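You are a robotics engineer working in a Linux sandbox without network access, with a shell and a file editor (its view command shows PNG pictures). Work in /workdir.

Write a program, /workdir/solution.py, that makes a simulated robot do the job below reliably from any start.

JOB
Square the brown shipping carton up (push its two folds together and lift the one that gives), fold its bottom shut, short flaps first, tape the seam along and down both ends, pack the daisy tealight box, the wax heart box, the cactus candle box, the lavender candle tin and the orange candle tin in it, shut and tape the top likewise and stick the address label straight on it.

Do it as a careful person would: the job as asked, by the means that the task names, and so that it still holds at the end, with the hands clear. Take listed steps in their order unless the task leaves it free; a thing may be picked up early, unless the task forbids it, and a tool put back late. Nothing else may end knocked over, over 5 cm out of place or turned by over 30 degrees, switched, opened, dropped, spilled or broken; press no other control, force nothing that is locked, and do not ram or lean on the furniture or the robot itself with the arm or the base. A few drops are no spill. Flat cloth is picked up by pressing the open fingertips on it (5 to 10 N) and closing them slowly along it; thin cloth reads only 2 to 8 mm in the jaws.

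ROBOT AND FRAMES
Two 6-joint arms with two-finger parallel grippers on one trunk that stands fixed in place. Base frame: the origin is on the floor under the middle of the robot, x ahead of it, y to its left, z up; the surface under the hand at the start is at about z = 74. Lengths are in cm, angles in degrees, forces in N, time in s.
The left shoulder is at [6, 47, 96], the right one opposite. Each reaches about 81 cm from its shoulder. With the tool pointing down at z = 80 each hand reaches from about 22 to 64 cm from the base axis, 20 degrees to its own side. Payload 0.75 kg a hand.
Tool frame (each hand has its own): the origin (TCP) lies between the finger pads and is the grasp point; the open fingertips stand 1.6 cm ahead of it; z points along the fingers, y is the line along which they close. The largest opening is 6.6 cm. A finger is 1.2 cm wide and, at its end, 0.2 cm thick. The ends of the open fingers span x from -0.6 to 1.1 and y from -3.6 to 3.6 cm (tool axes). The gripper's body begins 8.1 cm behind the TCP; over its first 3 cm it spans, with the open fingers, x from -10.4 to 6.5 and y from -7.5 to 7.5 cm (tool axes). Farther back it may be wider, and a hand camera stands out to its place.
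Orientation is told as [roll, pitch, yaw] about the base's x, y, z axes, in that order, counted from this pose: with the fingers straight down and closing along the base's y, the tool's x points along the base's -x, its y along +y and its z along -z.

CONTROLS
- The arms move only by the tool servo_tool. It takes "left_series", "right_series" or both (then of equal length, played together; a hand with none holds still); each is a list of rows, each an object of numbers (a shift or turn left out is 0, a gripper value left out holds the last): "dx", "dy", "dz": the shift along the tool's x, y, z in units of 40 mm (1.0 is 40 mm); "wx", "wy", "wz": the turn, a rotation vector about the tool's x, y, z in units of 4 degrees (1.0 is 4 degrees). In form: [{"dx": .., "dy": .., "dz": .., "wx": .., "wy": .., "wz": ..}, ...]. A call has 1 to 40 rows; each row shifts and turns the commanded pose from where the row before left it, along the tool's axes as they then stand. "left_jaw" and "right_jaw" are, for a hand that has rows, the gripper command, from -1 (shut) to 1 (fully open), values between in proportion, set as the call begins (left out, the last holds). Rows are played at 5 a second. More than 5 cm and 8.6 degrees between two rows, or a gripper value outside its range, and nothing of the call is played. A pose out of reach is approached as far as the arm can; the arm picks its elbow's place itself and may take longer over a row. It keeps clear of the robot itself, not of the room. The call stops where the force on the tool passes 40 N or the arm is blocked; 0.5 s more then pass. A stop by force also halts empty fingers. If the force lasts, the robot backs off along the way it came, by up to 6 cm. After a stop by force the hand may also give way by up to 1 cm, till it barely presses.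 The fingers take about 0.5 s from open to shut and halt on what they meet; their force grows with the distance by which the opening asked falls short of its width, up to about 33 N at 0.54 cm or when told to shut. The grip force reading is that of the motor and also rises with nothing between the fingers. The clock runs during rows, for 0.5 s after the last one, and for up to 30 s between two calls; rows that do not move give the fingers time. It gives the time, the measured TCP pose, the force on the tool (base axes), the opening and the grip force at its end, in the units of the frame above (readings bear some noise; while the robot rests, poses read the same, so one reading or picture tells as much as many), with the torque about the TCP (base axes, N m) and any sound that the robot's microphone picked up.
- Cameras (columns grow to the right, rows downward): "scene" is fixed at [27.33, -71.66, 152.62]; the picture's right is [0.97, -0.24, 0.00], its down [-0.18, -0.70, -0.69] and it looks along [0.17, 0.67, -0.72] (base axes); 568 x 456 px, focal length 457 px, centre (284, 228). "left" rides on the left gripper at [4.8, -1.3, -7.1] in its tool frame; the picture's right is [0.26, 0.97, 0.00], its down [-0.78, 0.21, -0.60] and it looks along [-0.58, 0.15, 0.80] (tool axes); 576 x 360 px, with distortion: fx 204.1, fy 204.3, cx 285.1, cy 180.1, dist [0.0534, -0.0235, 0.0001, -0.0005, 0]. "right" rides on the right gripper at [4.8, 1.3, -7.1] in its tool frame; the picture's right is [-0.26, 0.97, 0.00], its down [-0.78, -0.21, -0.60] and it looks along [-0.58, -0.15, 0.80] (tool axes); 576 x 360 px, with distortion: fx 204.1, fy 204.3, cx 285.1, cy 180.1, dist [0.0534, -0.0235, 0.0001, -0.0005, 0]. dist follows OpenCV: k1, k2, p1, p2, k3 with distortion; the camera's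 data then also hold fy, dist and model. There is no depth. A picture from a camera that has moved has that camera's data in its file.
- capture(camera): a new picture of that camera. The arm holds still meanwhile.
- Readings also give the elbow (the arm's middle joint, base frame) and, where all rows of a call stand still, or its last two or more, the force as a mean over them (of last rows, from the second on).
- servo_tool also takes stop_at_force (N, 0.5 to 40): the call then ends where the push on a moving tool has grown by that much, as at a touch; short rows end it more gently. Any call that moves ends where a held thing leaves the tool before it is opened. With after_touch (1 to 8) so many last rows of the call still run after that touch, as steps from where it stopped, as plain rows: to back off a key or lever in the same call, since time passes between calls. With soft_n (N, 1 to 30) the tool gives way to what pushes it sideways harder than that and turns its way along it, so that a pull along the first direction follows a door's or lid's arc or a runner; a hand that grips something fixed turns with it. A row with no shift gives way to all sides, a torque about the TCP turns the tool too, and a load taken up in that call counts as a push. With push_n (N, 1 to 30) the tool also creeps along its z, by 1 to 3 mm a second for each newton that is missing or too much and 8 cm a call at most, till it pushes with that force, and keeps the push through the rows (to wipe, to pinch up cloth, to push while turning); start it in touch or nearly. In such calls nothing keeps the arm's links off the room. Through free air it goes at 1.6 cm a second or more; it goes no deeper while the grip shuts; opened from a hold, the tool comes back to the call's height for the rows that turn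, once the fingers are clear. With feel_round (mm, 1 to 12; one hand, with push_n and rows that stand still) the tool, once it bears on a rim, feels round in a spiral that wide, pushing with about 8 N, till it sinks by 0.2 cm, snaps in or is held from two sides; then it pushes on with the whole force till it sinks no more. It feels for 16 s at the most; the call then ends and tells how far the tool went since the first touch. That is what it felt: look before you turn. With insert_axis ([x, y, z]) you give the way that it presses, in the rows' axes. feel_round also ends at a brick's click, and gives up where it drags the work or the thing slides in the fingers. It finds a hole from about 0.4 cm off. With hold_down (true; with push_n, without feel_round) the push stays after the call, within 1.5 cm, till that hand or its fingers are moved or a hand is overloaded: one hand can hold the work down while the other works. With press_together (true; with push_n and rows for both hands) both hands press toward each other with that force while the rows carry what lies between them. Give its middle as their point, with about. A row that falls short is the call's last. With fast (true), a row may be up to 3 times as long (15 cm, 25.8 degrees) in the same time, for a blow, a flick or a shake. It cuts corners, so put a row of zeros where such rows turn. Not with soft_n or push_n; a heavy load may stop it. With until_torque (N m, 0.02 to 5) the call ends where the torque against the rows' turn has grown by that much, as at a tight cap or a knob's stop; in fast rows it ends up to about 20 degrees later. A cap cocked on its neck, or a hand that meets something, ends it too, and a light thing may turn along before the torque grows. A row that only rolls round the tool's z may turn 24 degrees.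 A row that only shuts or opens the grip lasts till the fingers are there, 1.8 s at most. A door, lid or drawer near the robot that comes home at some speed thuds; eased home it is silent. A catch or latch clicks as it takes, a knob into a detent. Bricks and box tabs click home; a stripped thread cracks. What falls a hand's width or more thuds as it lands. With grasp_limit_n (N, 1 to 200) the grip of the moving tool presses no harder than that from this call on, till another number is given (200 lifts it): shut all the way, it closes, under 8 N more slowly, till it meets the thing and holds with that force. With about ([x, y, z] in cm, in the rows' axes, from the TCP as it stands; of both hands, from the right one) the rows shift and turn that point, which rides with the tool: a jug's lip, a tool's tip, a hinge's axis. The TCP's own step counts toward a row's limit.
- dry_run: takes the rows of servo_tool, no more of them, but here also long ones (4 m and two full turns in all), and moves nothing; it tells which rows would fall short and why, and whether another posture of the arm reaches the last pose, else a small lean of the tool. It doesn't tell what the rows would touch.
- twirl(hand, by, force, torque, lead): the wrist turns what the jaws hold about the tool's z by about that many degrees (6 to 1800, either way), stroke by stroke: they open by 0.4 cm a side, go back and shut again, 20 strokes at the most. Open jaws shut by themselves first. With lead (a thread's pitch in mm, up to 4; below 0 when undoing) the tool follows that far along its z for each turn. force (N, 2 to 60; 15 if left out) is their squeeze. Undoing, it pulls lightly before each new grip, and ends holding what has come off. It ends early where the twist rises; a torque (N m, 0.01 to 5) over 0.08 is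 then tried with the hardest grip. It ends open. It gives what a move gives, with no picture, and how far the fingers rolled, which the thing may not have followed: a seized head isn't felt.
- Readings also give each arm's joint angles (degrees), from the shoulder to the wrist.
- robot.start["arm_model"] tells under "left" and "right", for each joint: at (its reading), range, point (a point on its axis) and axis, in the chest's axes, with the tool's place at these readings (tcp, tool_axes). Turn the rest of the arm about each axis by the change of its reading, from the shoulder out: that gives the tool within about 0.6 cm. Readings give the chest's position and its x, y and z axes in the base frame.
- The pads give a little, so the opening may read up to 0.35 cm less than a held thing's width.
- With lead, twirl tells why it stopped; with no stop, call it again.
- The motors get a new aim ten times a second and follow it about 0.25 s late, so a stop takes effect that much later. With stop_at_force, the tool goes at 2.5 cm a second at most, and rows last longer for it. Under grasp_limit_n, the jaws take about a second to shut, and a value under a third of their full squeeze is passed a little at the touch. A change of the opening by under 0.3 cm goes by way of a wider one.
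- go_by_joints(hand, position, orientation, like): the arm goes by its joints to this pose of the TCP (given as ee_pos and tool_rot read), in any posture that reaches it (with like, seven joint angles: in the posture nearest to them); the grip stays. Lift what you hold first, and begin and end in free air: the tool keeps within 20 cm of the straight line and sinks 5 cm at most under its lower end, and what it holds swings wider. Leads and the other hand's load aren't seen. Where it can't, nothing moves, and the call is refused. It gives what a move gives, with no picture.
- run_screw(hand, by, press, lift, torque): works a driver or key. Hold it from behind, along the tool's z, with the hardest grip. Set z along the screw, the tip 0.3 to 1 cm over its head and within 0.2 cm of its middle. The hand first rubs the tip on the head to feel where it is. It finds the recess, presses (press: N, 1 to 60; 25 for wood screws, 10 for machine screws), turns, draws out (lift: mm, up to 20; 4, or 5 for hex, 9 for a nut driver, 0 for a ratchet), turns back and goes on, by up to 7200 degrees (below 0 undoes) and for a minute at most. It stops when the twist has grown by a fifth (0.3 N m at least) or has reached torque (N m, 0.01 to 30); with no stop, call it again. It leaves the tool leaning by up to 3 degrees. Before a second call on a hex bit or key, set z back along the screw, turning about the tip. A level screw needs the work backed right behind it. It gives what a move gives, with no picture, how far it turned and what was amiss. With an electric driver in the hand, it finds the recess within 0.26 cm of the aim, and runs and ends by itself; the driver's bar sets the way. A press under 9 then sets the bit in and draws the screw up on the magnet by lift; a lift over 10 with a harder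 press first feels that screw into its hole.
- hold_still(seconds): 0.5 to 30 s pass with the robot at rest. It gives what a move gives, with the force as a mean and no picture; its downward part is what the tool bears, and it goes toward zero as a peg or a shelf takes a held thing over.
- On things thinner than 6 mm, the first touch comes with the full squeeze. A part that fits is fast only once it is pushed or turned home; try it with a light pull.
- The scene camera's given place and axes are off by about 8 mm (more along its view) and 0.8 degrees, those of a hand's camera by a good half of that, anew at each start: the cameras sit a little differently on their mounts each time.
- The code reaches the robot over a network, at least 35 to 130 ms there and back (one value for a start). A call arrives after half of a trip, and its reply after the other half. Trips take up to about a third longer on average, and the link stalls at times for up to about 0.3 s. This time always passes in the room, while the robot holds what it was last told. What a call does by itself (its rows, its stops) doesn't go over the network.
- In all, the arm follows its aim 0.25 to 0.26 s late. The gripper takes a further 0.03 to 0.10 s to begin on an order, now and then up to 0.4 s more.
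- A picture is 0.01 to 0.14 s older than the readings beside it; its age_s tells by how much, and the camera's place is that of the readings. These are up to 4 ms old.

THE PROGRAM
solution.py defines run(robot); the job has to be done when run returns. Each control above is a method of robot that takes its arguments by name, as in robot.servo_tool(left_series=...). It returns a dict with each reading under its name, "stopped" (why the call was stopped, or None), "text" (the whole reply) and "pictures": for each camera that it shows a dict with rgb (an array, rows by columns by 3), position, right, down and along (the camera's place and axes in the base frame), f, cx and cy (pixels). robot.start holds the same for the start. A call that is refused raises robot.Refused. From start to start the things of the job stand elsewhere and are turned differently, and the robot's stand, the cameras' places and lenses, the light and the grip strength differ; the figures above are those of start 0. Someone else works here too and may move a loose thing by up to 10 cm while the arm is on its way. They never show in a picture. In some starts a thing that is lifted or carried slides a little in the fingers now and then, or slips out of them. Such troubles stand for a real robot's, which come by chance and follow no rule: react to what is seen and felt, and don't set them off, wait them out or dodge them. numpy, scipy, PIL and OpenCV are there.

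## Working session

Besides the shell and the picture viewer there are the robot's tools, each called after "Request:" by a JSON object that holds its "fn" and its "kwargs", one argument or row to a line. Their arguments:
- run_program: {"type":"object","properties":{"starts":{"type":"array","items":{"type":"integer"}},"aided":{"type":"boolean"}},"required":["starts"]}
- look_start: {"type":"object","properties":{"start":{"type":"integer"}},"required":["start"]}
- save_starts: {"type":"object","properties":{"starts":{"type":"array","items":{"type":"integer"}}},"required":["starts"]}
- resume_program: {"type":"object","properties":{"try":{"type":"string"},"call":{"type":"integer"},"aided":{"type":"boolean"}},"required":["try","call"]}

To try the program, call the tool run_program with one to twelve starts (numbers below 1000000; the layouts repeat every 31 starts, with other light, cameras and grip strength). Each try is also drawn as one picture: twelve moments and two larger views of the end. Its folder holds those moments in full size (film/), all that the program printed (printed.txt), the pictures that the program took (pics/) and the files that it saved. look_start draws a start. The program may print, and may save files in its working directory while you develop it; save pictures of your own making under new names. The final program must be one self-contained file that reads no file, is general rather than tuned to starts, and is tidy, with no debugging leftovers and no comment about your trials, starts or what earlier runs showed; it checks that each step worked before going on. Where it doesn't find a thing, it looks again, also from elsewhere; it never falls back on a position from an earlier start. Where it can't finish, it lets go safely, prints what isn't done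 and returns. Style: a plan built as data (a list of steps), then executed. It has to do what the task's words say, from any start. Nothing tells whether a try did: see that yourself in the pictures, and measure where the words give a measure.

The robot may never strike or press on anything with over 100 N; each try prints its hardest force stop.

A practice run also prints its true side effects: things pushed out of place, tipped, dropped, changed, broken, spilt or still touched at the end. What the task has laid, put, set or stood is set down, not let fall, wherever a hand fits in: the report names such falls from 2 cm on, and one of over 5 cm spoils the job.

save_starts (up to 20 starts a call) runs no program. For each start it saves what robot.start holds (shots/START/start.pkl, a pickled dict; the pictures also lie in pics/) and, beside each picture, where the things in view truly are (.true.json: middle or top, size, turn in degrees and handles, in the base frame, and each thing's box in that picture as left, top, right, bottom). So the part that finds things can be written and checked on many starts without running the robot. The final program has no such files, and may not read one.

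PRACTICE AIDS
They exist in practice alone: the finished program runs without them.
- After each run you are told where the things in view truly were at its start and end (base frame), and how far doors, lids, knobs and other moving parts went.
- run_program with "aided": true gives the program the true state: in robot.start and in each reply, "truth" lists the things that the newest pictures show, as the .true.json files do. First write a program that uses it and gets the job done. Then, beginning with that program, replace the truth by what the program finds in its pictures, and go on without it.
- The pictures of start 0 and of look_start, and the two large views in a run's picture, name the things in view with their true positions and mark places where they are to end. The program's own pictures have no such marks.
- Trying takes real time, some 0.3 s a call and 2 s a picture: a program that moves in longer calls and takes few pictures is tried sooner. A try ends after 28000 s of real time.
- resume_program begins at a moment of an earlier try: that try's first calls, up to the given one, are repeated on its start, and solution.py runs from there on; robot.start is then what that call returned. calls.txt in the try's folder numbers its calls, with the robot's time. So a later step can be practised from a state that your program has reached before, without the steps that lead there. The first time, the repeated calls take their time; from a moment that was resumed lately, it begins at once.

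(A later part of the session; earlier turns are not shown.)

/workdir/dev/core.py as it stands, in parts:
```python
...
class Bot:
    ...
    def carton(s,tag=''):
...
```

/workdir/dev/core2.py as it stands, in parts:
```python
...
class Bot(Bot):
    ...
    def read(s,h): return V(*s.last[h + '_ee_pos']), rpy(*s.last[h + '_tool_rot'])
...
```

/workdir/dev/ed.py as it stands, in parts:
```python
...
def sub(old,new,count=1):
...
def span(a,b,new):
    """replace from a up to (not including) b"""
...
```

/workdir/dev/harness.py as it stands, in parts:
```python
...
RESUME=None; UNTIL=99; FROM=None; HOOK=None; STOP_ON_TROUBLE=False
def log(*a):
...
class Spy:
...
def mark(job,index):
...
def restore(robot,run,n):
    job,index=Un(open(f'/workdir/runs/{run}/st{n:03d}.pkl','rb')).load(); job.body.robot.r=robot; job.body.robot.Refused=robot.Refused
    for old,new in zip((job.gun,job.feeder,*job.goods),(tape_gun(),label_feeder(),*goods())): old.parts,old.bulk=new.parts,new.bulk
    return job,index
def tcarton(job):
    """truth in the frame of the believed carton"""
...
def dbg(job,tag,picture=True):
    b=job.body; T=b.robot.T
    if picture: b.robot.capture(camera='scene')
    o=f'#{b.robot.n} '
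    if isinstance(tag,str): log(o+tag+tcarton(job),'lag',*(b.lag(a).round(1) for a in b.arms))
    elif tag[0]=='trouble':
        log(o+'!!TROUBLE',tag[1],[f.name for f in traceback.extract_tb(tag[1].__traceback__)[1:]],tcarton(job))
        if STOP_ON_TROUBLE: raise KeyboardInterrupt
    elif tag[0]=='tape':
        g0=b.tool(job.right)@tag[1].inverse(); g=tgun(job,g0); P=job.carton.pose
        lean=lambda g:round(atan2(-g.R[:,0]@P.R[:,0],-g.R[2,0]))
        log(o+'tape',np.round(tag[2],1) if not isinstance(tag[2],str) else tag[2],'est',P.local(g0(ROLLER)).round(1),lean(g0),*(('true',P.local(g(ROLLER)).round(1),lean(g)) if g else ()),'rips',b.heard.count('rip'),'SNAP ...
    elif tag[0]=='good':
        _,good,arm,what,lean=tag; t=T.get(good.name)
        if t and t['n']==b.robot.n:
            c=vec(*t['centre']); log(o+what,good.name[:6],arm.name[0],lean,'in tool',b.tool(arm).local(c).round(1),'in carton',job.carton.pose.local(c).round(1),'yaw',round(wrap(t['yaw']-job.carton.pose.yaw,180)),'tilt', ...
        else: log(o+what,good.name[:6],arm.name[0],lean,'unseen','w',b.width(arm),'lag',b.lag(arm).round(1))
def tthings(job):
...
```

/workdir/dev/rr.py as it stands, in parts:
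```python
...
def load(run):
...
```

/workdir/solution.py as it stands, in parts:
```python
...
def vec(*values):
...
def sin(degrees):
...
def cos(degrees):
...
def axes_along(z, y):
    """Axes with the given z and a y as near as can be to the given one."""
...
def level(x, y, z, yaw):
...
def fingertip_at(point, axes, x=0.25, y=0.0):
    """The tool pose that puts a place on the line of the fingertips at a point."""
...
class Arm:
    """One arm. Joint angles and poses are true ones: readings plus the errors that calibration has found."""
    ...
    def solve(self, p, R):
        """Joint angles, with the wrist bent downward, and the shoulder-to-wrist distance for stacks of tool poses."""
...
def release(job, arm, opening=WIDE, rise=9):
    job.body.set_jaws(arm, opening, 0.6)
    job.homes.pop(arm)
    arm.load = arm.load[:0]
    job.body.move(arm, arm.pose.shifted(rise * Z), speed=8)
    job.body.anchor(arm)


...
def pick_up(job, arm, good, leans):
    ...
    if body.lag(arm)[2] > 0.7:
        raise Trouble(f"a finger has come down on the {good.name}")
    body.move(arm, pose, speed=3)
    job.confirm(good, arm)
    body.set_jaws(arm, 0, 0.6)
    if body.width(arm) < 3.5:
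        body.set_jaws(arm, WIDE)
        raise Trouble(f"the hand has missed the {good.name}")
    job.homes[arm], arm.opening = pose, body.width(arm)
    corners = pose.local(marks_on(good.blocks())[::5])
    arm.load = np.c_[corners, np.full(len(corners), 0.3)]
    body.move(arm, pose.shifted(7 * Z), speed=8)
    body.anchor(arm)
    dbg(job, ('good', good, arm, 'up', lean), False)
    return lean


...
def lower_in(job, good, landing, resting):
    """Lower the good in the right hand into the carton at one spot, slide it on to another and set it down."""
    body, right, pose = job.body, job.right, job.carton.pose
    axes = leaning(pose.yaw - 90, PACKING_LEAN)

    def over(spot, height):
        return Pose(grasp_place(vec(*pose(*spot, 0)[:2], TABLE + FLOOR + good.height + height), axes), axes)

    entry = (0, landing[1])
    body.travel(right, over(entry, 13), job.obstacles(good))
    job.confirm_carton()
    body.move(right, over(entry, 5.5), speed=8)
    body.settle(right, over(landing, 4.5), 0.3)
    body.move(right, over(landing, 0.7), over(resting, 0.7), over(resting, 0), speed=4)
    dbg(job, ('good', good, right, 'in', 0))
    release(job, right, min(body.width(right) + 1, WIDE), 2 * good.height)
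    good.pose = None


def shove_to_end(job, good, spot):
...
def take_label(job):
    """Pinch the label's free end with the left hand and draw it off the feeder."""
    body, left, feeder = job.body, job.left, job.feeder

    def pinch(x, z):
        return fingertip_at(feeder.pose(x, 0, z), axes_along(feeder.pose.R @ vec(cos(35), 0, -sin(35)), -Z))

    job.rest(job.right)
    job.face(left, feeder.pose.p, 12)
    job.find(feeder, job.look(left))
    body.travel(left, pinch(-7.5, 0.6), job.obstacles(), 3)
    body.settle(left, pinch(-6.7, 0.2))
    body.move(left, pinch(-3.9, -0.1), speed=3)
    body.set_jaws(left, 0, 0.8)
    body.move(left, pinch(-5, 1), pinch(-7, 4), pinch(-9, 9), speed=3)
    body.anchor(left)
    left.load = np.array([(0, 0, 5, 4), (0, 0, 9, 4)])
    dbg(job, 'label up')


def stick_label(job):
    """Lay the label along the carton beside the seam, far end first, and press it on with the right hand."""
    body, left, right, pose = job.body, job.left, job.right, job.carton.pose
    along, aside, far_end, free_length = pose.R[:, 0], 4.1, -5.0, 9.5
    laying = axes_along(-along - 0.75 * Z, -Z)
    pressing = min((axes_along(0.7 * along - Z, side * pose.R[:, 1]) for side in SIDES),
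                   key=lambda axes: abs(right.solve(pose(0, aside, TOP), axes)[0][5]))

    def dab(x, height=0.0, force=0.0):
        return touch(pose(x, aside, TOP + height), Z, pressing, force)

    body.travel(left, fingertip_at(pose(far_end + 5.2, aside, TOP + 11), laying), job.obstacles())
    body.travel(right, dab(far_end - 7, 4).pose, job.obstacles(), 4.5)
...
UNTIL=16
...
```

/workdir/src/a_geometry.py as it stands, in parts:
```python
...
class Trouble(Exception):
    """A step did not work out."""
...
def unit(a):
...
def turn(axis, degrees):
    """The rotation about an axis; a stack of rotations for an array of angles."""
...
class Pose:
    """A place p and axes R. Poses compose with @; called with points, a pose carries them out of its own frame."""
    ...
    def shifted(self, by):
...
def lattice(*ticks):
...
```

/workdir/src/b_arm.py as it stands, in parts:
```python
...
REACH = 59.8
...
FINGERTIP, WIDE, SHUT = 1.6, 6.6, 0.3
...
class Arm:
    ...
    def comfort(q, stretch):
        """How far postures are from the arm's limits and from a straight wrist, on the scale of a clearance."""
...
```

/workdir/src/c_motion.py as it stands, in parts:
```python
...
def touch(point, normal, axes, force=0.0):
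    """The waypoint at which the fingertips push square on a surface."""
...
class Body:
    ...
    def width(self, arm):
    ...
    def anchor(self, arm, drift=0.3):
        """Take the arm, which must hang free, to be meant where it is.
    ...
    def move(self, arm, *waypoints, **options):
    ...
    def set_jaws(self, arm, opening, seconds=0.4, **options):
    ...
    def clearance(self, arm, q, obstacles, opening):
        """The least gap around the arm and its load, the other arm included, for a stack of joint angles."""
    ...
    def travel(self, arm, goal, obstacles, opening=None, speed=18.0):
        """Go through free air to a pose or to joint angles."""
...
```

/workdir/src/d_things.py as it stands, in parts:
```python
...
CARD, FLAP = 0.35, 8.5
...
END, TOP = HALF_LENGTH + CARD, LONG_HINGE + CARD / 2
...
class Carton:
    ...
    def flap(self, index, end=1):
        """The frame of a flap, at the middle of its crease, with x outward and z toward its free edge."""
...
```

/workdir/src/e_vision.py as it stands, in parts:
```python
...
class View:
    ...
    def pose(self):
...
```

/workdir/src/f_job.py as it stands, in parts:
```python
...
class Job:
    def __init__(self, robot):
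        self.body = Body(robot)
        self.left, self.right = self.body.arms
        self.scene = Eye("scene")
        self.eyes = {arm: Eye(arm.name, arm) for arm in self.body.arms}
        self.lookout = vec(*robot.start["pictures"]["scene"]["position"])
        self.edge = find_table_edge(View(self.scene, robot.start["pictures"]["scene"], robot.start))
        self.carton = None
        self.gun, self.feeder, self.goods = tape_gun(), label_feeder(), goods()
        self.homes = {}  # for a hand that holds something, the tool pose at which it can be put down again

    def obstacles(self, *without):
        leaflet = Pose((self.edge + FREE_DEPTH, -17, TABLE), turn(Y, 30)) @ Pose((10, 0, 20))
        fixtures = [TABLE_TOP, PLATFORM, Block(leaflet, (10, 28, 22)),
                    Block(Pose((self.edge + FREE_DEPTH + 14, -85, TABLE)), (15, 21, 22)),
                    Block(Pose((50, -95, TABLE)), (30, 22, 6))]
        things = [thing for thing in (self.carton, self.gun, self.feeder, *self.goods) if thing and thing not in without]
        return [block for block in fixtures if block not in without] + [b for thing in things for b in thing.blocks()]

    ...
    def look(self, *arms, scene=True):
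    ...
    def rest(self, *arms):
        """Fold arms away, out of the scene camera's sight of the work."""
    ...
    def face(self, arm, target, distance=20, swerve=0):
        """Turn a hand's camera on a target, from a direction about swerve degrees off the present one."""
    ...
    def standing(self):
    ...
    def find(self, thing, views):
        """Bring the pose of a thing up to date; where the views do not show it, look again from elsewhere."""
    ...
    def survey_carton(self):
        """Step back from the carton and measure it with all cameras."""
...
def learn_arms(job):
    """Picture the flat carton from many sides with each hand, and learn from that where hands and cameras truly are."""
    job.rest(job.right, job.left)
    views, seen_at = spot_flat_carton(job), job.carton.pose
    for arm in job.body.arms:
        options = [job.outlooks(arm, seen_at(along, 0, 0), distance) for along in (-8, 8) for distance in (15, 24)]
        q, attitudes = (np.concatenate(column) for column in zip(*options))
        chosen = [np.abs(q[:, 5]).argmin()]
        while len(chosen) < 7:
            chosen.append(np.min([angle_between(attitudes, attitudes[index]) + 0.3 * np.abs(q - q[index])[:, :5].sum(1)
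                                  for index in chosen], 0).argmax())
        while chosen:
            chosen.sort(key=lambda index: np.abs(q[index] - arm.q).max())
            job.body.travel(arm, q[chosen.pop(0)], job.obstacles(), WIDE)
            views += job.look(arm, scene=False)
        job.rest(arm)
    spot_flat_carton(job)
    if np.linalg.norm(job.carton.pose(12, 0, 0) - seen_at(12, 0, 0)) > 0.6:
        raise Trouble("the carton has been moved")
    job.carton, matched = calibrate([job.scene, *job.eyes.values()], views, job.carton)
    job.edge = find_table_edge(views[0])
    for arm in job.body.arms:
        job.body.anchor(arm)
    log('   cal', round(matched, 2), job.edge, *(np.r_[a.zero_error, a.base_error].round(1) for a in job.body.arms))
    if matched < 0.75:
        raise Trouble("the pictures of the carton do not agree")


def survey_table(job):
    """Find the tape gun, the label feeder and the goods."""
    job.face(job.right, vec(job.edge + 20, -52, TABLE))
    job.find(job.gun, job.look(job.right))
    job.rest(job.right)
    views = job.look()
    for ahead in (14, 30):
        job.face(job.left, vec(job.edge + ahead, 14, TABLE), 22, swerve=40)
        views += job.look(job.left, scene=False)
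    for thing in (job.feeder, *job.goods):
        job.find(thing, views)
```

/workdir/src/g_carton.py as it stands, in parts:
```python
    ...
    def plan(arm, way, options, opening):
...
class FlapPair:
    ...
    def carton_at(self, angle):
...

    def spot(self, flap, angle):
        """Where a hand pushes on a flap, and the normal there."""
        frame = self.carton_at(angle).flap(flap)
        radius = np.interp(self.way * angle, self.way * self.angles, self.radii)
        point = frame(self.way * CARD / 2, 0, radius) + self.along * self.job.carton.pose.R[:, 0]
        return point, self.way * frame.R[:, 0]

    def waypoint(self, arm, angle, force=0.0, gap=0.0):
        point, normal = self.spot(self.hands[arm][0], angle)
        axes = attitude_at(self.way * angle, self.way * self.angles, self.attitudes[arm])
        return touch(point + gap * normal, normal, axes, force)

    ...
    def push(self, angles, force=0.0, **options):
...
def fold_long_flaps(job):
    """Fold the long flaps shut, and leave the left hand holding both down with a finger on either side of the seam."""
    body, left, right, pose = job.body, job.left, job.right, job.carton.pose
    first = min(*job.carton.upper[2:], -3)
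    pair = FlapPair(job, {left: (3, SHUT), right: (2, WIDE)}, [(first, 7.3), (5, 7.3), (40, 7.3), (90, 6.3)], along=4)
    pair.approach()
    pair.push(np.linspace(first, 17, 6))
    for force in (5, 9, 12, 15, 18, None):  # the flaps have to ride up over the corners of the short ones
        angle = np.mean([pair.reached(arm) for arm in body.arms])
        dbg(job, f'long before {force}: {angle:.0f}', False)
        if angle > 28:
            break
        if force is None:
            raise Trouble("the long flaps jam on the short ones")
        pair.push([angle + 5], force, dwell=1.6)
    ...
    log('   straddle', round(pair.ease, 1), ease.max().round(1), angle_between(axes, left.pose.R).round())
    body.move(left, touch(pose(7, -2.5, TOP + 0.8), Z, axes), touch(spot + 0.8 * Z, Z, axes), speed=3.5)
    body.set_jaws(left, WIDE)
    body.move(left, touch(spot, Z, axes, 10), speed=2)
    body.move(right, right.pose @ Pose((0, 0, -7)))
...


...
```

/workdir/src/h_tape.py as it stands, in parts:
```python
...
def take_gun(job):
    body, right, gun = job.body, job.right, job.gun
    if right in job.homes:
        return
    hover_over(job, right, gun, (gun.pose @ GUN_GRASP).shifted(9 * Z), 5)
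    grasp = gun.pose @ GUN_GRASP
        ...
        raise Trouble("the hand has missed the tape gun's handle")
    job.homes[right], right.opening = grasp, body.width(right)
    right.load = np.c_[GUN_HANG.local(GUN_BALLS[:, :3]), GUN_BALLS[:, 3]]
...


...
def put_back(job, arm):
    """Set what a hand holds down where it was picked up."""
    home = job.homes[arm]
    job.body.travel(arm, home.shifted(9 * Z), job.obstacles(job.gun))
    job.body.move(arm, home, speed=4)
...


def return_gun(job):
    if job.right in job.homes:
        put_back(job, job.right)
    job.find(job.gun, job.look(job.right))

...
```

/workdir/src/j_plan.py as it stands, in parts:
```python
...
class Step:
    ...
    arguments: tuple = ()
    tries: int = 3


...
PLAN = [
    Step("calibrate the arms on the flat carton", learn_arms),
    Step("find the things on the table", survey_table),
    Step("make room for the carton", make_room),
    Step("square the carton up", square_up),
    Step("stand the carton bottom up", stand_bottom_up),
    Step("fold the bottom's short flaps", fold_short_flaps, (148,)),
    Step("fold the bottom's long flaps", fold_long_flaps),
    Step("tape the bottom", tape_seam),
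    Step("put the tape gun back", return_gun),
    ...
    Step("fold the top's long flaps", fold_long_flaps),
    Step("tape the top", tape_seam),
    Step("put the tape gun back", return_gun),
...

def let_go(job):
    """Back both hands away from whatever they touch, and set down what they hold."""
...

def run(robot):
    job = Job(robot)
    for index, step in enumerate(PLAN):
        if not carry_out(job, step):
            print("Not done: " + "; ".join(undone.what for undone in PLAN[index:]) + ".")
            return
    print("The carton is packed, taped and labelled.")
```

```bash
cd /workdir && python3 - <<'E'
exec(open('/workdir/dev/ed.py').read())
span('    def spot(self, flap','    def waypoint(','''    def spot(self, flap, angle):
        """Where a hand pushes on a flap, and the normal there. A flap that hangs outward is raised by its edge."""
        frame = self.carton_at(angle).flap(flap)
        if self.way > 0 > angle:
            frame = frame @ Pose((0, 0, FLAP), turn(Y, angle)) @ Pose((0, 0, -FLAP))
        radius = np.interp(self.way * angle, self.way * self.angles, self.radii)
        point = frame(self.way * CARD / 2, 0, radius) + self.along * self.job.carton.pose.R[:, 0]
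        return point, self.way * frame.R[:, 0]

''')
sub("[(first, 7.3), (5, 7.3), (40, 7.3), (90, 6.3)]","[(first, 6.5), (5, 7.3), (40, 7.3), (90, 6.3)]")
sub("pair.push(np.linspace(first, 17, 6))","pair.push(np.linspace(first, 17, 8))")
sub('''touch(pose(7, -2.5, TOP + 0.8), Z, axes), touch(spot + 0.8 * Z, Z, axes), speed=3.5)
    body.set_jaws(left, WIDE)
    body.move(left, touch(spot, Z, axes, 10), speed=2)''','''touch(pose(7, -2.5, TOP + 0.8), Z, axes), touch(pose(7.5, -1.4, TOP + 0.8), Z, axes), speed=3.5)
    body.set_jaws(left, WIDE)
    body.move(left, touch(spot + 0.6 * Z, Z, axes), touch(spot, Z, axes, 10), speed=2)''')
E
time python3 dev/mock3.py 18 30 0; dev/b STOP_ON_TROUBLE=0 FROM=12 UNTIL=21 "RESUME='058_start0',239"
```

```text
## 0 edge 25.25
19 straddle 0.8 1.3 104.0 
20 beside 1.7 15.0 
24  !!the left arm does not reach [ 30.9 -11.8  87.6] (joints [ 72.  39.  84. -70.  18. 172.]) ['stick_label', 'move', 'stroke', 'joints_for']
real	0m39.320s
user	0m38.386s
sys	0m0.949s
```

```bash
cd /workdir && cat > tmp/t5.py <<'E'
import sys; sys.argv=['x']; __name__='m'
exec(open('/workdir/dev/mock3.py').read())
L_=Arm('left'); R_=Arm('right')
for s in range(31):
    D={t['name']:t for c in('scene','left','right') for t in (lambda T:T if isinstance(T,list) else T['things'])(json.load(open(f'/workdir/shots/{s}/pics/000_{c}.true.json')))}
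    t=D['address label']; F=level(*t['centre'],t['yaw']+90); o=f"{s} {F.p[:2].round()} {F.yaw:.0f}"
    for sg in (-1,1):
        p=fingertip_at(F(-3.9,0,0),axes_along(F.R@vec(cos(35),0,-sin(35)),sg*Z)); q,st=L_.solve(p.p,p.R); o+=f" {q[3:].round()} {st:.0f}"
    if s%2==0: print(o)
for yaw in (105,129,150):
  P=level(40,-17,79.2,yaw)
  for v in (4,-4):
    for pitch in (37,):
      o=f'{yaw} {v} {pitch}'
      for sg in (-1,1):
        for x,z in ((0.2,11),(4.5,.7),(13.5,5)):
            p=fingertip_at(P(x,v,TOP+z),axes_along(-P.R[:,0]*cos(pitch)-sin(pitch)*Z,sg*Z)); q,st=L_.solve(p.p,p.R); o+=f" {q[3:].round()}"
      print(o,round(st))
E
python3 tmp/t5.py; tail -24 runs/044_start11/solution.py | cut -c1-260
```

```text
0 [59. 12.] -2 [ -88.   36. -152.] 46 [-87.  36.  27.] 46
2 [60.  8.] -12 [ -93.   27. -155.] 47 [-92.  28.  24.] 47
4 [58. 15.] -12 [-114.   27. -135.] 41 [-113.   27.   44.] 42
6 [58. 12.] -4 [ -92.   34. -149.] 45 [-91.  35.  31.] 45
8 [59. 11.] -8 [ -94.   31. -151.] 46 [-93.  31.  28.] 46
10 [61. 18.] 0 [ -96.   33. -146.] 44 [-95.  33.  33.] 44
12 [57. 12.] 6 [ -78.   45. -155.] 48 [-77.  45.  24.] 48
14 [61.  8.] 0 [ -76.   40. -165.] 51 [-75.  40.  14.] 51
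16 [60. 12.] -8 [ -97.   29. -149.] 45 [-95.  30.  30.] 46
18 [53. 11.] 10 [ -74.   52. -152.] 48 [-73.  52.  28.] 48
20 [60.  5.] -36 [-163.    7. -105.] 47 [-160.    7.   72.] 47
22 [58. 17.] -4 [-103.   32. -139.] 41 [-102.   33.   40.] 42
24 [61. 16.] 13 [ -76.   46. -156.] 49 [-75.  47.  23.] 49
26 [62.  6.] -11 [ -81.   29. -168.] 51 [-80.  29.  12.] 51
28 [56.  8.] 0 [ -80.   42. -156.] 48 [-79.  43.  23.] 48
30 [61.  8.] 0 [ -76.   40. -165.] 51 [-75.  40.  14.] 51
105 4 37 [22. 30. 63.] [61. 13. 21.] [87. 14. -8.] [  21.   29. -116.] [  61.   13. -159.] [ 88.  13. 172.] 42
105 -4 37 [27. 39. 55.] [57. 22. 21.] [74. 22. -0.] [  27.   38. -125.] [  57.   21. -159.] [ 75.  22. 179.] 45
129 4 37 [-25.  36. 122.] [-56.  19. 157.] [ -77.   19. -179.] [-25.  37. -58.] [-56.  19. -23.] [-76.  20.   0.] 45
129 -4 37 [-17.  29. 111.] [-57.  10. 153.] [ -91.   11. -171.] [-18.  29. -68.] [-57.  11. -26.] [-90.  11.   8.] 42
150 4 37 [-38.  64. 139.] [-53.  47. 165.] [-60.  48. 179.] [-38.  64. -40.] [-52.  48. -16.] [-60.  49.  -2.] 53
150 -4 37 [-43.  45. 149.] [-65.  35. 177.] [ -70.   39. -172.] [-43.  46. -32.] [-64.  36.  -3.] [-69.  40.   8.] 47
    U=C.R[:,0]; n=-U*sin(phi)-Z*cos(phi); t=U*cos(phi)-Z*sin(phi)
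    G=gun_at(C,u+1.1*sin(phi),z+1.1*cos(phi),lean,v); P=G@b.grip; F=N*n+D*t
    M=(np.cross(G(ROLLER)-P.p,F)+np.cross(G(11.5,0,1.5)-P.p,2.8*Z))/100
    return Press(Pose(P.p,turn(G.R[:,1],np.cross(G(ROLLER)-P.p,F)/100@G.R[:,1]/KG)@P.R),F+2.8*Z,M)
KG=.7; E,H=12.35,5.35
def relocate(b,C,u=4,v=-6.3,N=10):
    L=b.left; R=L.pose.R
    b.move(L,fingertip_at(C(7.5,0,H+2),R)); b.anchor(L); tstate(b,'left off'); b.set_jaws(L,SHUT); b.move(L,fingertip_at(C(u,v,H+1.5),R)); b.anchor(L); cap(b,'scene'); tstate(b)
    P=fingertip_at(C(u,v,H),R,.85); b.move(L,P,Press(P,-N*Z),speed=2); show(b,arms=[L])
def lab(b,C,tag=''):
    t=b.robot.T['address label']; log(f"#{b.robot.n} {tag} n{t['n']} {C.local(t['centre']).round(1)} yaw {wrap(t['yaw']-C.yaw-90,180)} tilt {t['tilt']} z {vec(*t['foot_top_z'])-C.p[2]} tips",[C.local(b.tool(a)(.25,0,1.6)).round(1) for a in b.arms],tbox(b).p.ro
def main(robot):
    b=restore(robot,'043_start11',138); R=b.right; L=b.left; C=tbox(b); U=C.R[:,0]; H=5.2
    obs=tclutter(b,['address label'])+[Block(C.shifted(-4.2*Z),(12.35,8.85,9.4))]
    A=axes_along(-U-.75*Z,-Z); v=4.1; L.load=np.array([(0,0,5,4),(0,0,9,4)])
    b.travel(L,fingertip_at(C(3.5,v,H+10),A),obs); cap(b,'scene','left'); lab(b,C)
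    B=axes_along(-Z+.7*U,C.R[:,1]); B=min((B,B@turn(Z,180)),key=lambda B:abs(R.solve(C(0,v,H+2),B)[0][5]))
    b.travel(R,fingertip_at(C(-9,v,H+4),B),obs,4); cap(b,'right'); mark(b)
    for a in(55,40,25,12,4):
        b.move(L,fingertip_at(C(-1.7+9.5*cos(a),v,H+9.5*sin(a)),A),speed=3); cap(b,'right'); lab(b,C,a)
    b.move(R,fingertip_at(C(0,v,H+2),B)); P=lambda u:Press(fingertip_at(C(u,v,H+.25),B),-8*Z)
    b.move(R,P(0),speed=3); lab(b,C,'press'); b.move(R,P(3),speed=3); lab(b,C,'wipe'); cap(b,'right'); log(b.clearance(R,R.q[None],[],4)); mark(b)
    b.set_jaws(L,1); lab(b,C,'open'); b.move(L,L.pose.shifted(4*U+1.5*Z),speed=2); cap(b,'right'); lab(b,C,'off')
    b.move(L,L.pose.shifted(8*U+4*Z)); b.move(R,P(9),speed=3); lab(b,C,'wipe'); b.move(R,fingertip_at(C(5,v,H+4),B),fingertip_at(C(-8,v,H+6),B)); cap(b,'right','scene'); lab(b,C); mark(b)
```

```bash
cd /workdir && python3 - <<'E'
exec(open('/workdir/dev/ed.py').read())
span('    def pinch(x, z):','    body.travel(left, pinch(-7.5','''    job.rest(job.right)
    job.face(left, feeder.pose.p, 12)
    job.find(feeder, job.look(left))
    options = feeder.pose.R @ np.array([axes_along(vec(cos(pitch), 0, -sin(pitch)), Z) for pitch in (35, 27, 20)])
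    axes = options[np.minimum(left.comfort(*left.solve(feeder.pose(-5, 0, 1), options)), 1.2).argmax()]

    def pinch(x, z):
        return fingertip_at(feeder.pose(x, 0, z), axes)

''')
sub("    body, left, feeder = job.body, job.left, job.feeder\n\n","    body, left, feeder = job.body, job.left, job.feeder\n")
sub("laying = axes_along(-along - 0.75 * Z, -Z)","laying = axes_along(-along - 0.85 * Z, Z)")
E
dev/b STOP_ON_TROUBLE=0 FROM=12 UNTIL=18 "RESUME='058_start0',239"
```

```text
(no output)
```

Request:
{"fn": "resume_program", "kwargs": {
  "try": "058_start0",
  "call": 239,
  "aided": true
}}

```text
start 0: the program ran to its end; ended at 592 s after 28 calls; force stops 0; side effects: none; picture: runs/060_start0/film.png
truly, at the start (base frame, cm): brown shipping carton middle [44.3, -13.3, 74.2], turned -73.0 degrees; daisy tealight box middle [44.3, 22.4, 75.2], turned -118.0 degrees; brown shipping carton inside top [40.0, -14.6, 82.8], turned -73.0 degrees; wax heart box middle [33.8, 15.2, 75.3], turned 15.0 degrees; cactus candle box middle [48.7, 12.1, 76.0], turned 119.0 degrees; lavender candle tin middle [31.0, 5.6, 75.9], turned 174.0 degrees; orange candle tin middle [59.4, 23.6, 75.9], turned -81.0 degrees; address label middle [58.9, 12.2, 81.5], turned -92.0 degrees; brown shipping carton left bottom flap middle [34.6, -12.6, 74.9], turned to 0.0 degrees (shut 90.0, open 0.0); brown shipping carton front bottom flap middle [35.3, -16.1, 74.2], turned to 0.0 degrees (shut 90.0, open 0.0); brown shipping carton left wall middle [43.2, -10.0, 74.9], turned to 2.0 degrees (shut 90.0, open 0.0); label feeder middle [61.5, 12.1, 77.7], turned -92.0 degrees; brown shipping carton left top flap middle [51.8, -7.3, 74.9], turned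 to 0.0 degrees (shut 90.0, open 0.0); brown shipping carton front top flap middle [53.2, -10.5, 74.2], turned to 0.0 degrees (shut 90.0, open 0.0); brown shipping carton back bottom flap middle [40.4, -32.3, 75.2], turned to 0.0 degrees (shut 90.0, open 0.0); brown shipping carton back wall middle [49.3, -29.5, 75.2], turned to 178.0 degrees (shut 90.0, open 0.0)
truly, at the end (base frame, cm): brown shipping carton middle [48.1, -18.8, 79.2], turned -75.0 degrees; daisy tealight box middle [34.6, -1.7, 75.2], turned -120.0 degrees; brown shipping carton inside top [39.8, -21.0, 74.8], turned -75.0 degrees; wax heart box middle [33.8, 15.2, 75.3], turned 15.0 degrees; cactus candle box middle [48.7, 12.1, 76.0], turned 119.0 degrees; lavender candle tin middle [31.0, 5.6, 75.9], turned 174.0 degrees; orange candle tin middle [59.4, 23.6, 75.9], turned -81.0 degrees; address label middle [58.9, 12.2, 81.5], turned -92.0 degrees; brown shipping carton left top flap middle [36.6, -9.3, 88.2], turned to 0.0 degrees (shut 90.0, open 0.0); brown shipping carton left wall middle [36.6, -9.3, 79.2], turned to 89.7 degrees (shut 90.0, open 0.0); brown shipping carton left bottom flap middle [37.7, -13.5, 74.6], turned to 89.8 degrees (shut 90.0, open 0.0); label feeder middle [61.5, 12.1, 77.7], turned -92.0 degrees; brown shipping carton front top flap middle [51.3, -17.9, 87.2], turned to -48.8 degrees (shut 90.0, open 0.0); brown shipping carton front bottom flap middle [44.0, -19.9, 74.2], turned to 90.1 degrees (shut 90.0, open 0.0); brown shipping carton back bottom flap middle [35.6, -22.2, 74.2], turned to 90.1 degrees (shut 90.0, open 0.0); brown shipping carton back wall middle [31.4, -23.4, 79.2], turned to 90.3 degrees (shut 90.0, open 0.0)
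truly, parts that move: brown shipping carton left bottom flap turns from 90 (shut) to 0 (open) degrees: 0 at the start, 0 to 89.8 on the way, 89.8 at the end; brown shipping carton front bottom flap turns from 90 (shut) to 0 (open) degrees: 0 at the start, 0 to 90.1 on the way, 90.1 at the end; brown shipping carton left wall turns from 90 (shut) to 0 (open) degrees: 2 at the start, 2 to 89.7 on the way, 89.7 at the end; brown shipping carton left top flap turns from 90 (shut) to 0 (open) degrees: 0 at the start, 0 to 0 on the way, 0 at the end; brown shipping carton front top flap turns from 90 (shut) to 0 (open) degrees: 0 at the start, -48.8 to 0 on the way, -48.8 at the end; brown shipping carton back bottom flap turns from 90 (shut) to 0 (open) degrees: 0 at the start, 0 to 90.1 on the way, 90.1 at the end; brown shipping carton back wall turns from 90 (shut) to 0 (open) degrees: 178 at the start, 90.3 to 178 on the way, 90.3 at the end; brown shipping carton right top flap turns from 90 (shut) to 0 (open) degrees: 0.1 at the start, 0.1 to 0.1 on the way, 0.1 at the end
Could not pack the daisy tealight box: the daisy tealight box has been moved.
Could not pack the daisy tealight box: the daisy tealight box has been moved.
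Could not pack the daisy tealight box: the daisy tealight box has been moved.
```

```bash
cd /workdir && dev/lg | grep -v "^ *find.* 1.0$\|down \| carton 0\|grasp\|state"
```

```text
#### runs/060_start0
 spot [40 4 75.2] 240 1.4 1.5
#261 !!TROUBLE the daisy tealight box has been moved ['pack', 'pick_up', 'confirm'] d=[-0.1 0.1 -0] dyaw=0 tilt 90 lW 90 B:90,?,90,90 T:0,?,-49,?
#264 !!TROUBLE the daisy tealight box has been moved ['pack', 'pick_up', 'hover_over'] d=[-0.1 0.1 -0] dyaw=0 tilt 90 lW 90 B:90,?,90,90 T:0,?,-49,?
#267 !!TROUBLE the daisy tealight box has been moved ['pack', 'pick_up', 'hover_over'] d=[-0.1 0.1 -0] dyaw=0 tilt 90 lW 90 B:90,?,90,90 T:0,?,-49,?
FAILED pack the daisy tealight box
wall 50 cpu 3
```

```bash
cd /workdir && python3 - <<'E'
exec(open('/workdir/dev/ed.py').read())
sub("    tries: int = 3\n","    back: int = 0  # how many of the steps before it have to be done again after a trouble\n")
sub('Step("square the carton up", square_up)','Step("square the carton up", square_up, back=1)')
sub('Step("stand the carton bottom up", stand_bottom_up)','Step("stand the carton bottom up", stand_bottom_up, back=2)')
sub('Step("tape the bottom", tape_seam)','Step("tape the bottom", tape_seam, back=1)')
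sub('Step("tape the top", tape_seam)','Step("tape the top", tape_seam, back=1)')
span('def let_go(job):',None,'''TRIES = 4
ESCAPES = unit(lattice((-1, 0, 1), (-1, 0, 1), (0.3, 1.2, 4)))


def back_off(job, arm):
    """Take a hand out into free air, each time in the direction that gains the most room."""
    body, obstacles = job.body, job.obstacles(job.held.get(arm))
    for _ in range(5):
        if body.clearance(arm, arm.q[None], obstacles, arm.opening)[0] > 2:
            break
        q, stretch = arm.solve(arm.pose.p + ESCAPES[:, None] * vec(1.5, 3, 4.5)[:, None], arm.pose.R)
        room = body.clearance(arm, q.reshape(-1, 6), obstacles, arm.opening).reshape(stretch.shape)
        merit = (np.minimum(room, 3) - 20 * np.maximum(stretch - REACH + 0.1, 0)).mean(1) + ESCAPES[:, 2]
        body.move(arm, arm.pose.shifted(4.5 * ESCAPES[merit.argmax()]))
    body.anchor(arm)


def let_go(job, arm):
    """Set down what a hand holds, unless it has slipped out."""
    if arm in job.held and job.body.width(arm) < 1:
        release(job, arm, rise=0)
    if arm in job.held:
        put_back(job, arm)


def take_stock(job):
    if job.calibrated:
        job.survey_carton()
        survey_table(job)


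def attempt(job, what, action, *arguments):
    """Tells whether an action has worked."""
    try:
        action(job, *arguments)
    except (Trouble, job.body.robot.Refused) as trouble:
        print(f"Could not {what}: {trouble}.")
        dbg(job, ('trouble', trouble))
        return False
    return True


def recover(job):
    for action in (back_off, let_go):
        for arm in (job.right, job.left):
            attempt(job, f"free the {arm.name} hand", action, arm)
    attempt(job, "see how things stand", take_stock)


def execute(job, plan, index=0):
    """Carry out the steps; returns those that are not done."""
    troubles = [0] * len(plan)
    while index < len(plan) and max(troubles) < TRIES:
        step = plan[index]
        if attempt(job, step.what, step.action, *step.arguments):
            index += 1
            dbg(job, ('mark', index), False)
        else:
            troubles[index] += 1
            index -= step.back
            recover(job)
    return plan[index:]


def run(robot):
    job = Job(robot)
    undone = execute(job, PLAN)
    if undone:
        attempt(job, "take the hands clear", clear_hands)
        print("Not done: " + "; ".join(step.what for step in undone) + ".")
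    else:
        print("The carton is packed, taped and labelled.")
''')
sub("        self.homes = {}  # for a hand that holds something, the tool pose at which it can be put down again\n",
"""        self.held = {}   # for each hand, the thing that it holds
        self.homes = {}  # for each thing that has been picked up, the tool pose at which it can be put back
        self.packed = []
        self.calibrated = False
""")
sub('''        raise Trouble("the pictures of the carton do not agree")
''','''        raise Trouble("the pictures of the carton do not agree")
    job.calibrated = True
''')
sub('''    for thing in (job.feeder, *job.goods):
        job.find(thing, views)''','''    for thing in (job.feeder, *job.goods):
        if thing not in job.packed:
            job.find(thing, views)''')
sub("    if right in job.homes:\n        return\n","")
sub("job.homes[right], right.opening = grasp, body.width(right)","job.held[right], job.homes[gun], right.opening = gun, grasp, body.width(right)")
sub("job.homes[arm], arm.opening = pose, body.width(arm)","job.held[arm], job.homes[good], arm.opening = good, pose, body.width(arm)")
sub('''    home = job.homes[arm]
    job.body.travel(arm, home.shifted(9 * Z), job.obstacles(job.gun))''','''    home = job.homes[job.held[arm]]
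    job.body.travel(arm, home.shifted(9 * Z), job.obstacles())''')
sub('''    if job.right in job.homes:
        put_back(job, job.right)
''','''    put_back(job, job.right)
''')
sub("    job.homes.pop(arm)\n","    del job.held[arm]\n")
sub("        things = [thing for thing in (self.carton, self.gun, self.feeder, *self.goods) if thing and thing not in without]\n",
"        without = (None, *without, *self.held.values())\n        things = [thing for thing in (self.carton, *self.standing()) if thing not in without]\n")
sub("job.obstacles(job.held.get(arm))","job.obstacles()")
sub("    good.pose = None\n","    good.pose = None\n    job.packed.append(good)\n")
span("def run(robot):\n    t0=time.time()",None,'''def run(robot):
    t0=time.time()
    try:
        if RESUME: job,first=restore(robot,*RESUME)
        else: job,first=Job(Spy(robot)),0
        if HOOK: HOOK(job)
        undone=execute(job,PLAN[:UNTIL],first if FROM is None else FROM)
        log('FAILED '+undone[0].what if undone else 'FINISHED')
    except KeyboardInterrupt: pass
    except Exception as e: log('ABORT',repr(e),[(f.name,f.line[:70]) for f in traceback.extract_tb(e.__traceback__)[-4:]])
    log('wall',round(time.time()-t0),'cpu',round(time.process_time()))
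''')
sub("    elif tag[0]=='trouble':","    elif tag[0]=='mark': log('   state'+tcarton(job)+tthings(job)*(tag[1]==2)); mark(job,tag[1])\n    elif tag[0]=='trouble':")
sub("    return job,index\n","    for k,v in dict(held={},packed=[],calibrated=True).items(): job.__dict__.setdefault(k,v)\n    return job,index\n")
E
dev/b STOP_ON_TROUBLE=0 FROM=12 UNTIL=18 "RESUME='058_start0',239"
```

```text
(no output)
```

Request:
{"fn": "resume_program", "kwargs": {
  "try": "058_start0",
  "call": 239,
  "aided": true
}}

```text
start 0: the program ran to its end; ended at 1034 s after 263 calls; force stops 0; side effects: none; picture: runs/061_start0/film.png
truly, at the start (base frame, cm): brown shipping carton middle [44.3, -13.3, 74.2], turned -73.0 degrees; daisy tealight box middle [44.3, 22.4, 75.2], turned -118.0 degrees; brown shipping carton inside top [40.0, -14.6, 82.8], turned -73.0 degrees; wax heart box middle [33.8, 15.2, 75.3], turned 15.0 degrees; cactus candle box middle [48.7, 12.1, 76.0], turned 119.0 degrees; lavender candle tin middle [31.0, 5.6, 75.9], turned 174.0 degrees; orange candle tin middle [59.4, 23.6, 75.9], turned -81.0 degrees; address label middle [58.9, 12.2, 81.5], turned -92.0 degrees; brown shipping carton left bottom flap middle [34.6, -12.6, 74.9], turned to 0.0 degrees (shut 90.0, open 0.0); brown shipping carton front bottom flap middle [35.3, -16.1, 74.2], turned to 0.0 degrees (shut 90.0, open 0.0); brown shipping carton left wall middle [43.2, -10.0, 74.9], turned to 2.0 degrees (shut 90.0, open 0.0); label feeder middle [61.5, 12.1, 77.7], turned -92.0 degrees; brown shipping carton left top flap middle [51.8, -7.3, 74.9], turned to 0.0 degrees (shut 90.0, open 0.0); brown shipping carton front top flap middle [53.2, -10.5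, 74.2], turned to 0.0 degrees (shut 90.0, open 0.0); brown shipping carton back bottom flap middle [40.4, -32.3, 75.2], turned to 0.0 degrees (shut 90.0, open 0.0); brown shipping carton back wall middle [49.3, -29.5, 75.2], turned to 178.0 degrees (shut 90.0, open 0.0)
truly, at the end (base frame, cm): brown shipping carton middle [46.7, -11.5, 79.2], turned -51.0 degrees; daisy tealight box middle [36.8, -7.4, 75.9], turned 35.0 degrees; brown shipping carton inside top [40.0, -16.9, 74.8], turned -51.0 degrees; wax heart box middle [48.2, -22.2, 76.0], turned 43.0 degrees; cactus candle box middle [45.1, -14.9, 76.6], turned 130.0 degrees; lavender candle tin middle [36.6, -21.8, 76.4], turned -27.0 degrees; orange candle tin middle [38.7, -15.7, 76.5], turned 75.0 degrees; address label middle [58.9, 12.2, 81.5], turned -92.0 degrees; brown shipping carton left top flap middle [32.4, -7.4, 88.2], turned to 0.0 degrees (shut 90.0, open 0.0); brown shipping carton right top flap middle [47.6, -26.4, 88.2], turned to 0.1 degrees (shut 90.0, open 0.0); brown shipping carton front top flap middle [49.3, -9.5, 87.2], turned to -48.7 degrees (shut 90.0, open 0.0); brown shipping carton back top flap middle [30.6, -24.5, 87.0], turned to -50.8 degrees (shut 90.0, open 0.0); brown shipping carton left wall middle [32.4, -7.4, 79.2], turned to 89.7 degrees (shut 90.0, open 0.0); brown shipping carton right wall middle [47.6, -26.5, 79.2], turned to 89.7 degrees (shut 90.0, open 0.0); brown shipping carton back wall middle [33.2, -22.4, 79.2], turned to 90.3 degrees (shut 90.0, open 0.0); brown shipping carton left bottom flap middle [35.1, -10.8, 74.5], turned to 89.8 degrees (shut 90.0, open 0.0)
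truly, parts that move: brown shipping carton left bottom flap turns from 90 (shut) to 0 (open) degrees: 0 at the start, 0 to 89.8 on the way, 89.8 at the end; brown shipping carton front bottom flap turns from 90 (shut) to 0 (open) degrees: 0 at the start, 0 to 90.1 on the way, 90 at the end; brown shipping carton left wall turns from 90 (shut) to 0 (open) degrees: 2 at the start, 2 to 89.7 on the way, 89.7 at the end; brown shipping carton left top flap turns from 90 (shut) to 0 (open) degrees: 0 at the start, 0 to 0 on the way, 0 at the end; brown shipping carton front top flap turns from 90 (shut) to 0 (open) degrees: 0 at the start, -48.8 to 0 on the way, -48.7 at the end; brown shipping carton back bottom flap turns from 90 (shut) to 0 (open) degrees: 0 at the start, 0 to 90.1 on the way, 90 at the end; brown shipping carton back wall turns from 90 (shut) to 0 (open) degrees: 178 at the start, 90.3 to 178 on the way, 90.3 at the end; brown shipping carton right top flap turns from 90 (shut) to 0 (open) degrees: 0.1 at the start, 0.1 to 0.1 on the way, 0.1 at the end
Could not pack the daisy tealight box: the hand has missed the daisy tealight box.
```

```bash
cd /workdir && dev/lg | grep -v "^ *find.* 1.0$\|down \| carton 0\|grasp\|state"
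```

```text
#### runs/061_start0
 spot [40 4 75.2] 240 1.4 1.5
#264 !!TROUBLE the hand has missed the daisy tealight box ['pack', 'pick_up'] d=[-0.1 0.1 -0] dyaw=0 tilt 90 lW 90 B:90,?,90,90 T:0,?,-49,?
 find lavend [31 5.7] 0 [0.08 0.07 0] 0.68 0.96
 spot [40 4 75.2] 225 1.4 1.5
#309 in daisy r 0 in tool [0.6 -0.2 0.9] in carton [2.8 -2.8 -3] yaw 90 tilt 1 w 4.44 lag [-0 0.2 0.1] 
 shove 1.1
#314 shoved daisy r 0 in tool [-0.1 2.2 2.7] in carton [9.3 -3.3 -3.3] yaw 87 tilt 0 w 0.21 lag [0.1 -0 -0.4] 
 packed at [9.7 -3.87 -3.37]
#322 truly daisy r 0 in tool [-3.9 13.4 29.5] in carton [9.3 -3.5 -3.3] yaw 86 tilt 0 w 6.56 lag [-0.1 0.1 0.2] 
== mark 322 t=703.6 cpu=8 next 13: pack the wax heart box
 spot [40 2.5 75.3] 15 1.4 1.4
#357 in wax he r 0 in tool [0.8 -0 1.1] in carton [-2.7 -2.6 -3.2] yaw -90 tilt 0 w 4.82 lag [-0.1 0.1 0] 
 shove 1.5
#362 shoved wax he r 0 in tool [0.6 -2.5 3.3] in carton [-9.3 -3 -3.2] yaw -86 tilt 0 w 0.4 lag [0.1 0.2 0.3] 
 packed at [-9.56 -3.37 -3.27]
#370 truly wax he r 0 in tool [-8.5 -5 29.9] in carton [-9.4 -3 -3.2] yaw -86 tilt 0 w 6.6 lag [-0.1 0.1 -0] 
== mark 370 t=789.0 cpu=12 next 14: pack the cactus candle box
 spot [40 4 76] 225 1.4 1.5
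 find cactus [39.7 4.3] 45 [0.11 0.11 2.87] 0.84 0.96
#404 in cactus r 0 in tool [0.4 -0.2 1] in carton [-1.8 -5.2 -1.9] yaw 0 tilt 1 w 5.0 lag [-0 -0.1 -0] 
 find cactus [45.4 -20.9] 17 [0.08 0.07 2.02] 0.6 0.85
 packed at [-1.58 -5.45 -2.57]
#413 truly cactus r 0 in tool [-8.6 3.4 29.6] in carton [-1.7 -5.3 -2.6] yaw 0 tilt 5 w 6.6 lag [-0.1 0 0.2] 
== mark 413 t=867.9 cpu=15 next 15: pack the lavender candle tin
#431 in lavend r 0 in tool [0.3 0.1 1.1] in carton [-1.8 5.6 -2.4] yaw 22 tilt 1 w 5.12 lag [-0.2 -0.2 -0.3] 
 packed at [-1.63 5.7 -2.67]
#440 truly lavend r 0 in tool [-11.4 -0.5 28.3] in carton [-1.7 5.7 -2.7] yaw 25 tilt 5 w 6.59 lag [0.2 0 0.2] 
== mark 440 t=913.1 cpu=17 next 16: pack the orange candle tin
 spot [29.5 8.5 75.9] 300 1.5 1.5
 find orange [29.3 9.4] 0 [0.11 0.15 0] 0.62 0.96
#471 in orange r 0 in tool [0.9 0.1 1.6] in carton [1.8 0.5 -2.4] yaw -54 tilt 6 w 5.2 lag [-0.3 -0.1 0] 
 packed at [1.75 0.15 -2.67]
#480 truly orange r 0 in tool [-6.6 -5.5 28.7] in carton [1.6 0.3 -2.7] yaw -54 tilt 5 w 6.59 lag [0 0 0] 
== mark 480 t=992.7 cpu=21 next 17: bring the carton back to its working place
 carry [40 -17] [1.5, 1.5, 1.5] 1.5
#493 held d=[-0 -0 -0] dyaw=0 tilt 90 lW 90 rW 90 B:90,?,90,? T:0,0,-49,-51 lag [-0.1 -0.1 -0.4] [-0.1 -0 0.2]
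== mark 502 t=1034.1 cpu=24 next 18: fold the top's short flaps
FINISHED
wall 511 cpu 24
```

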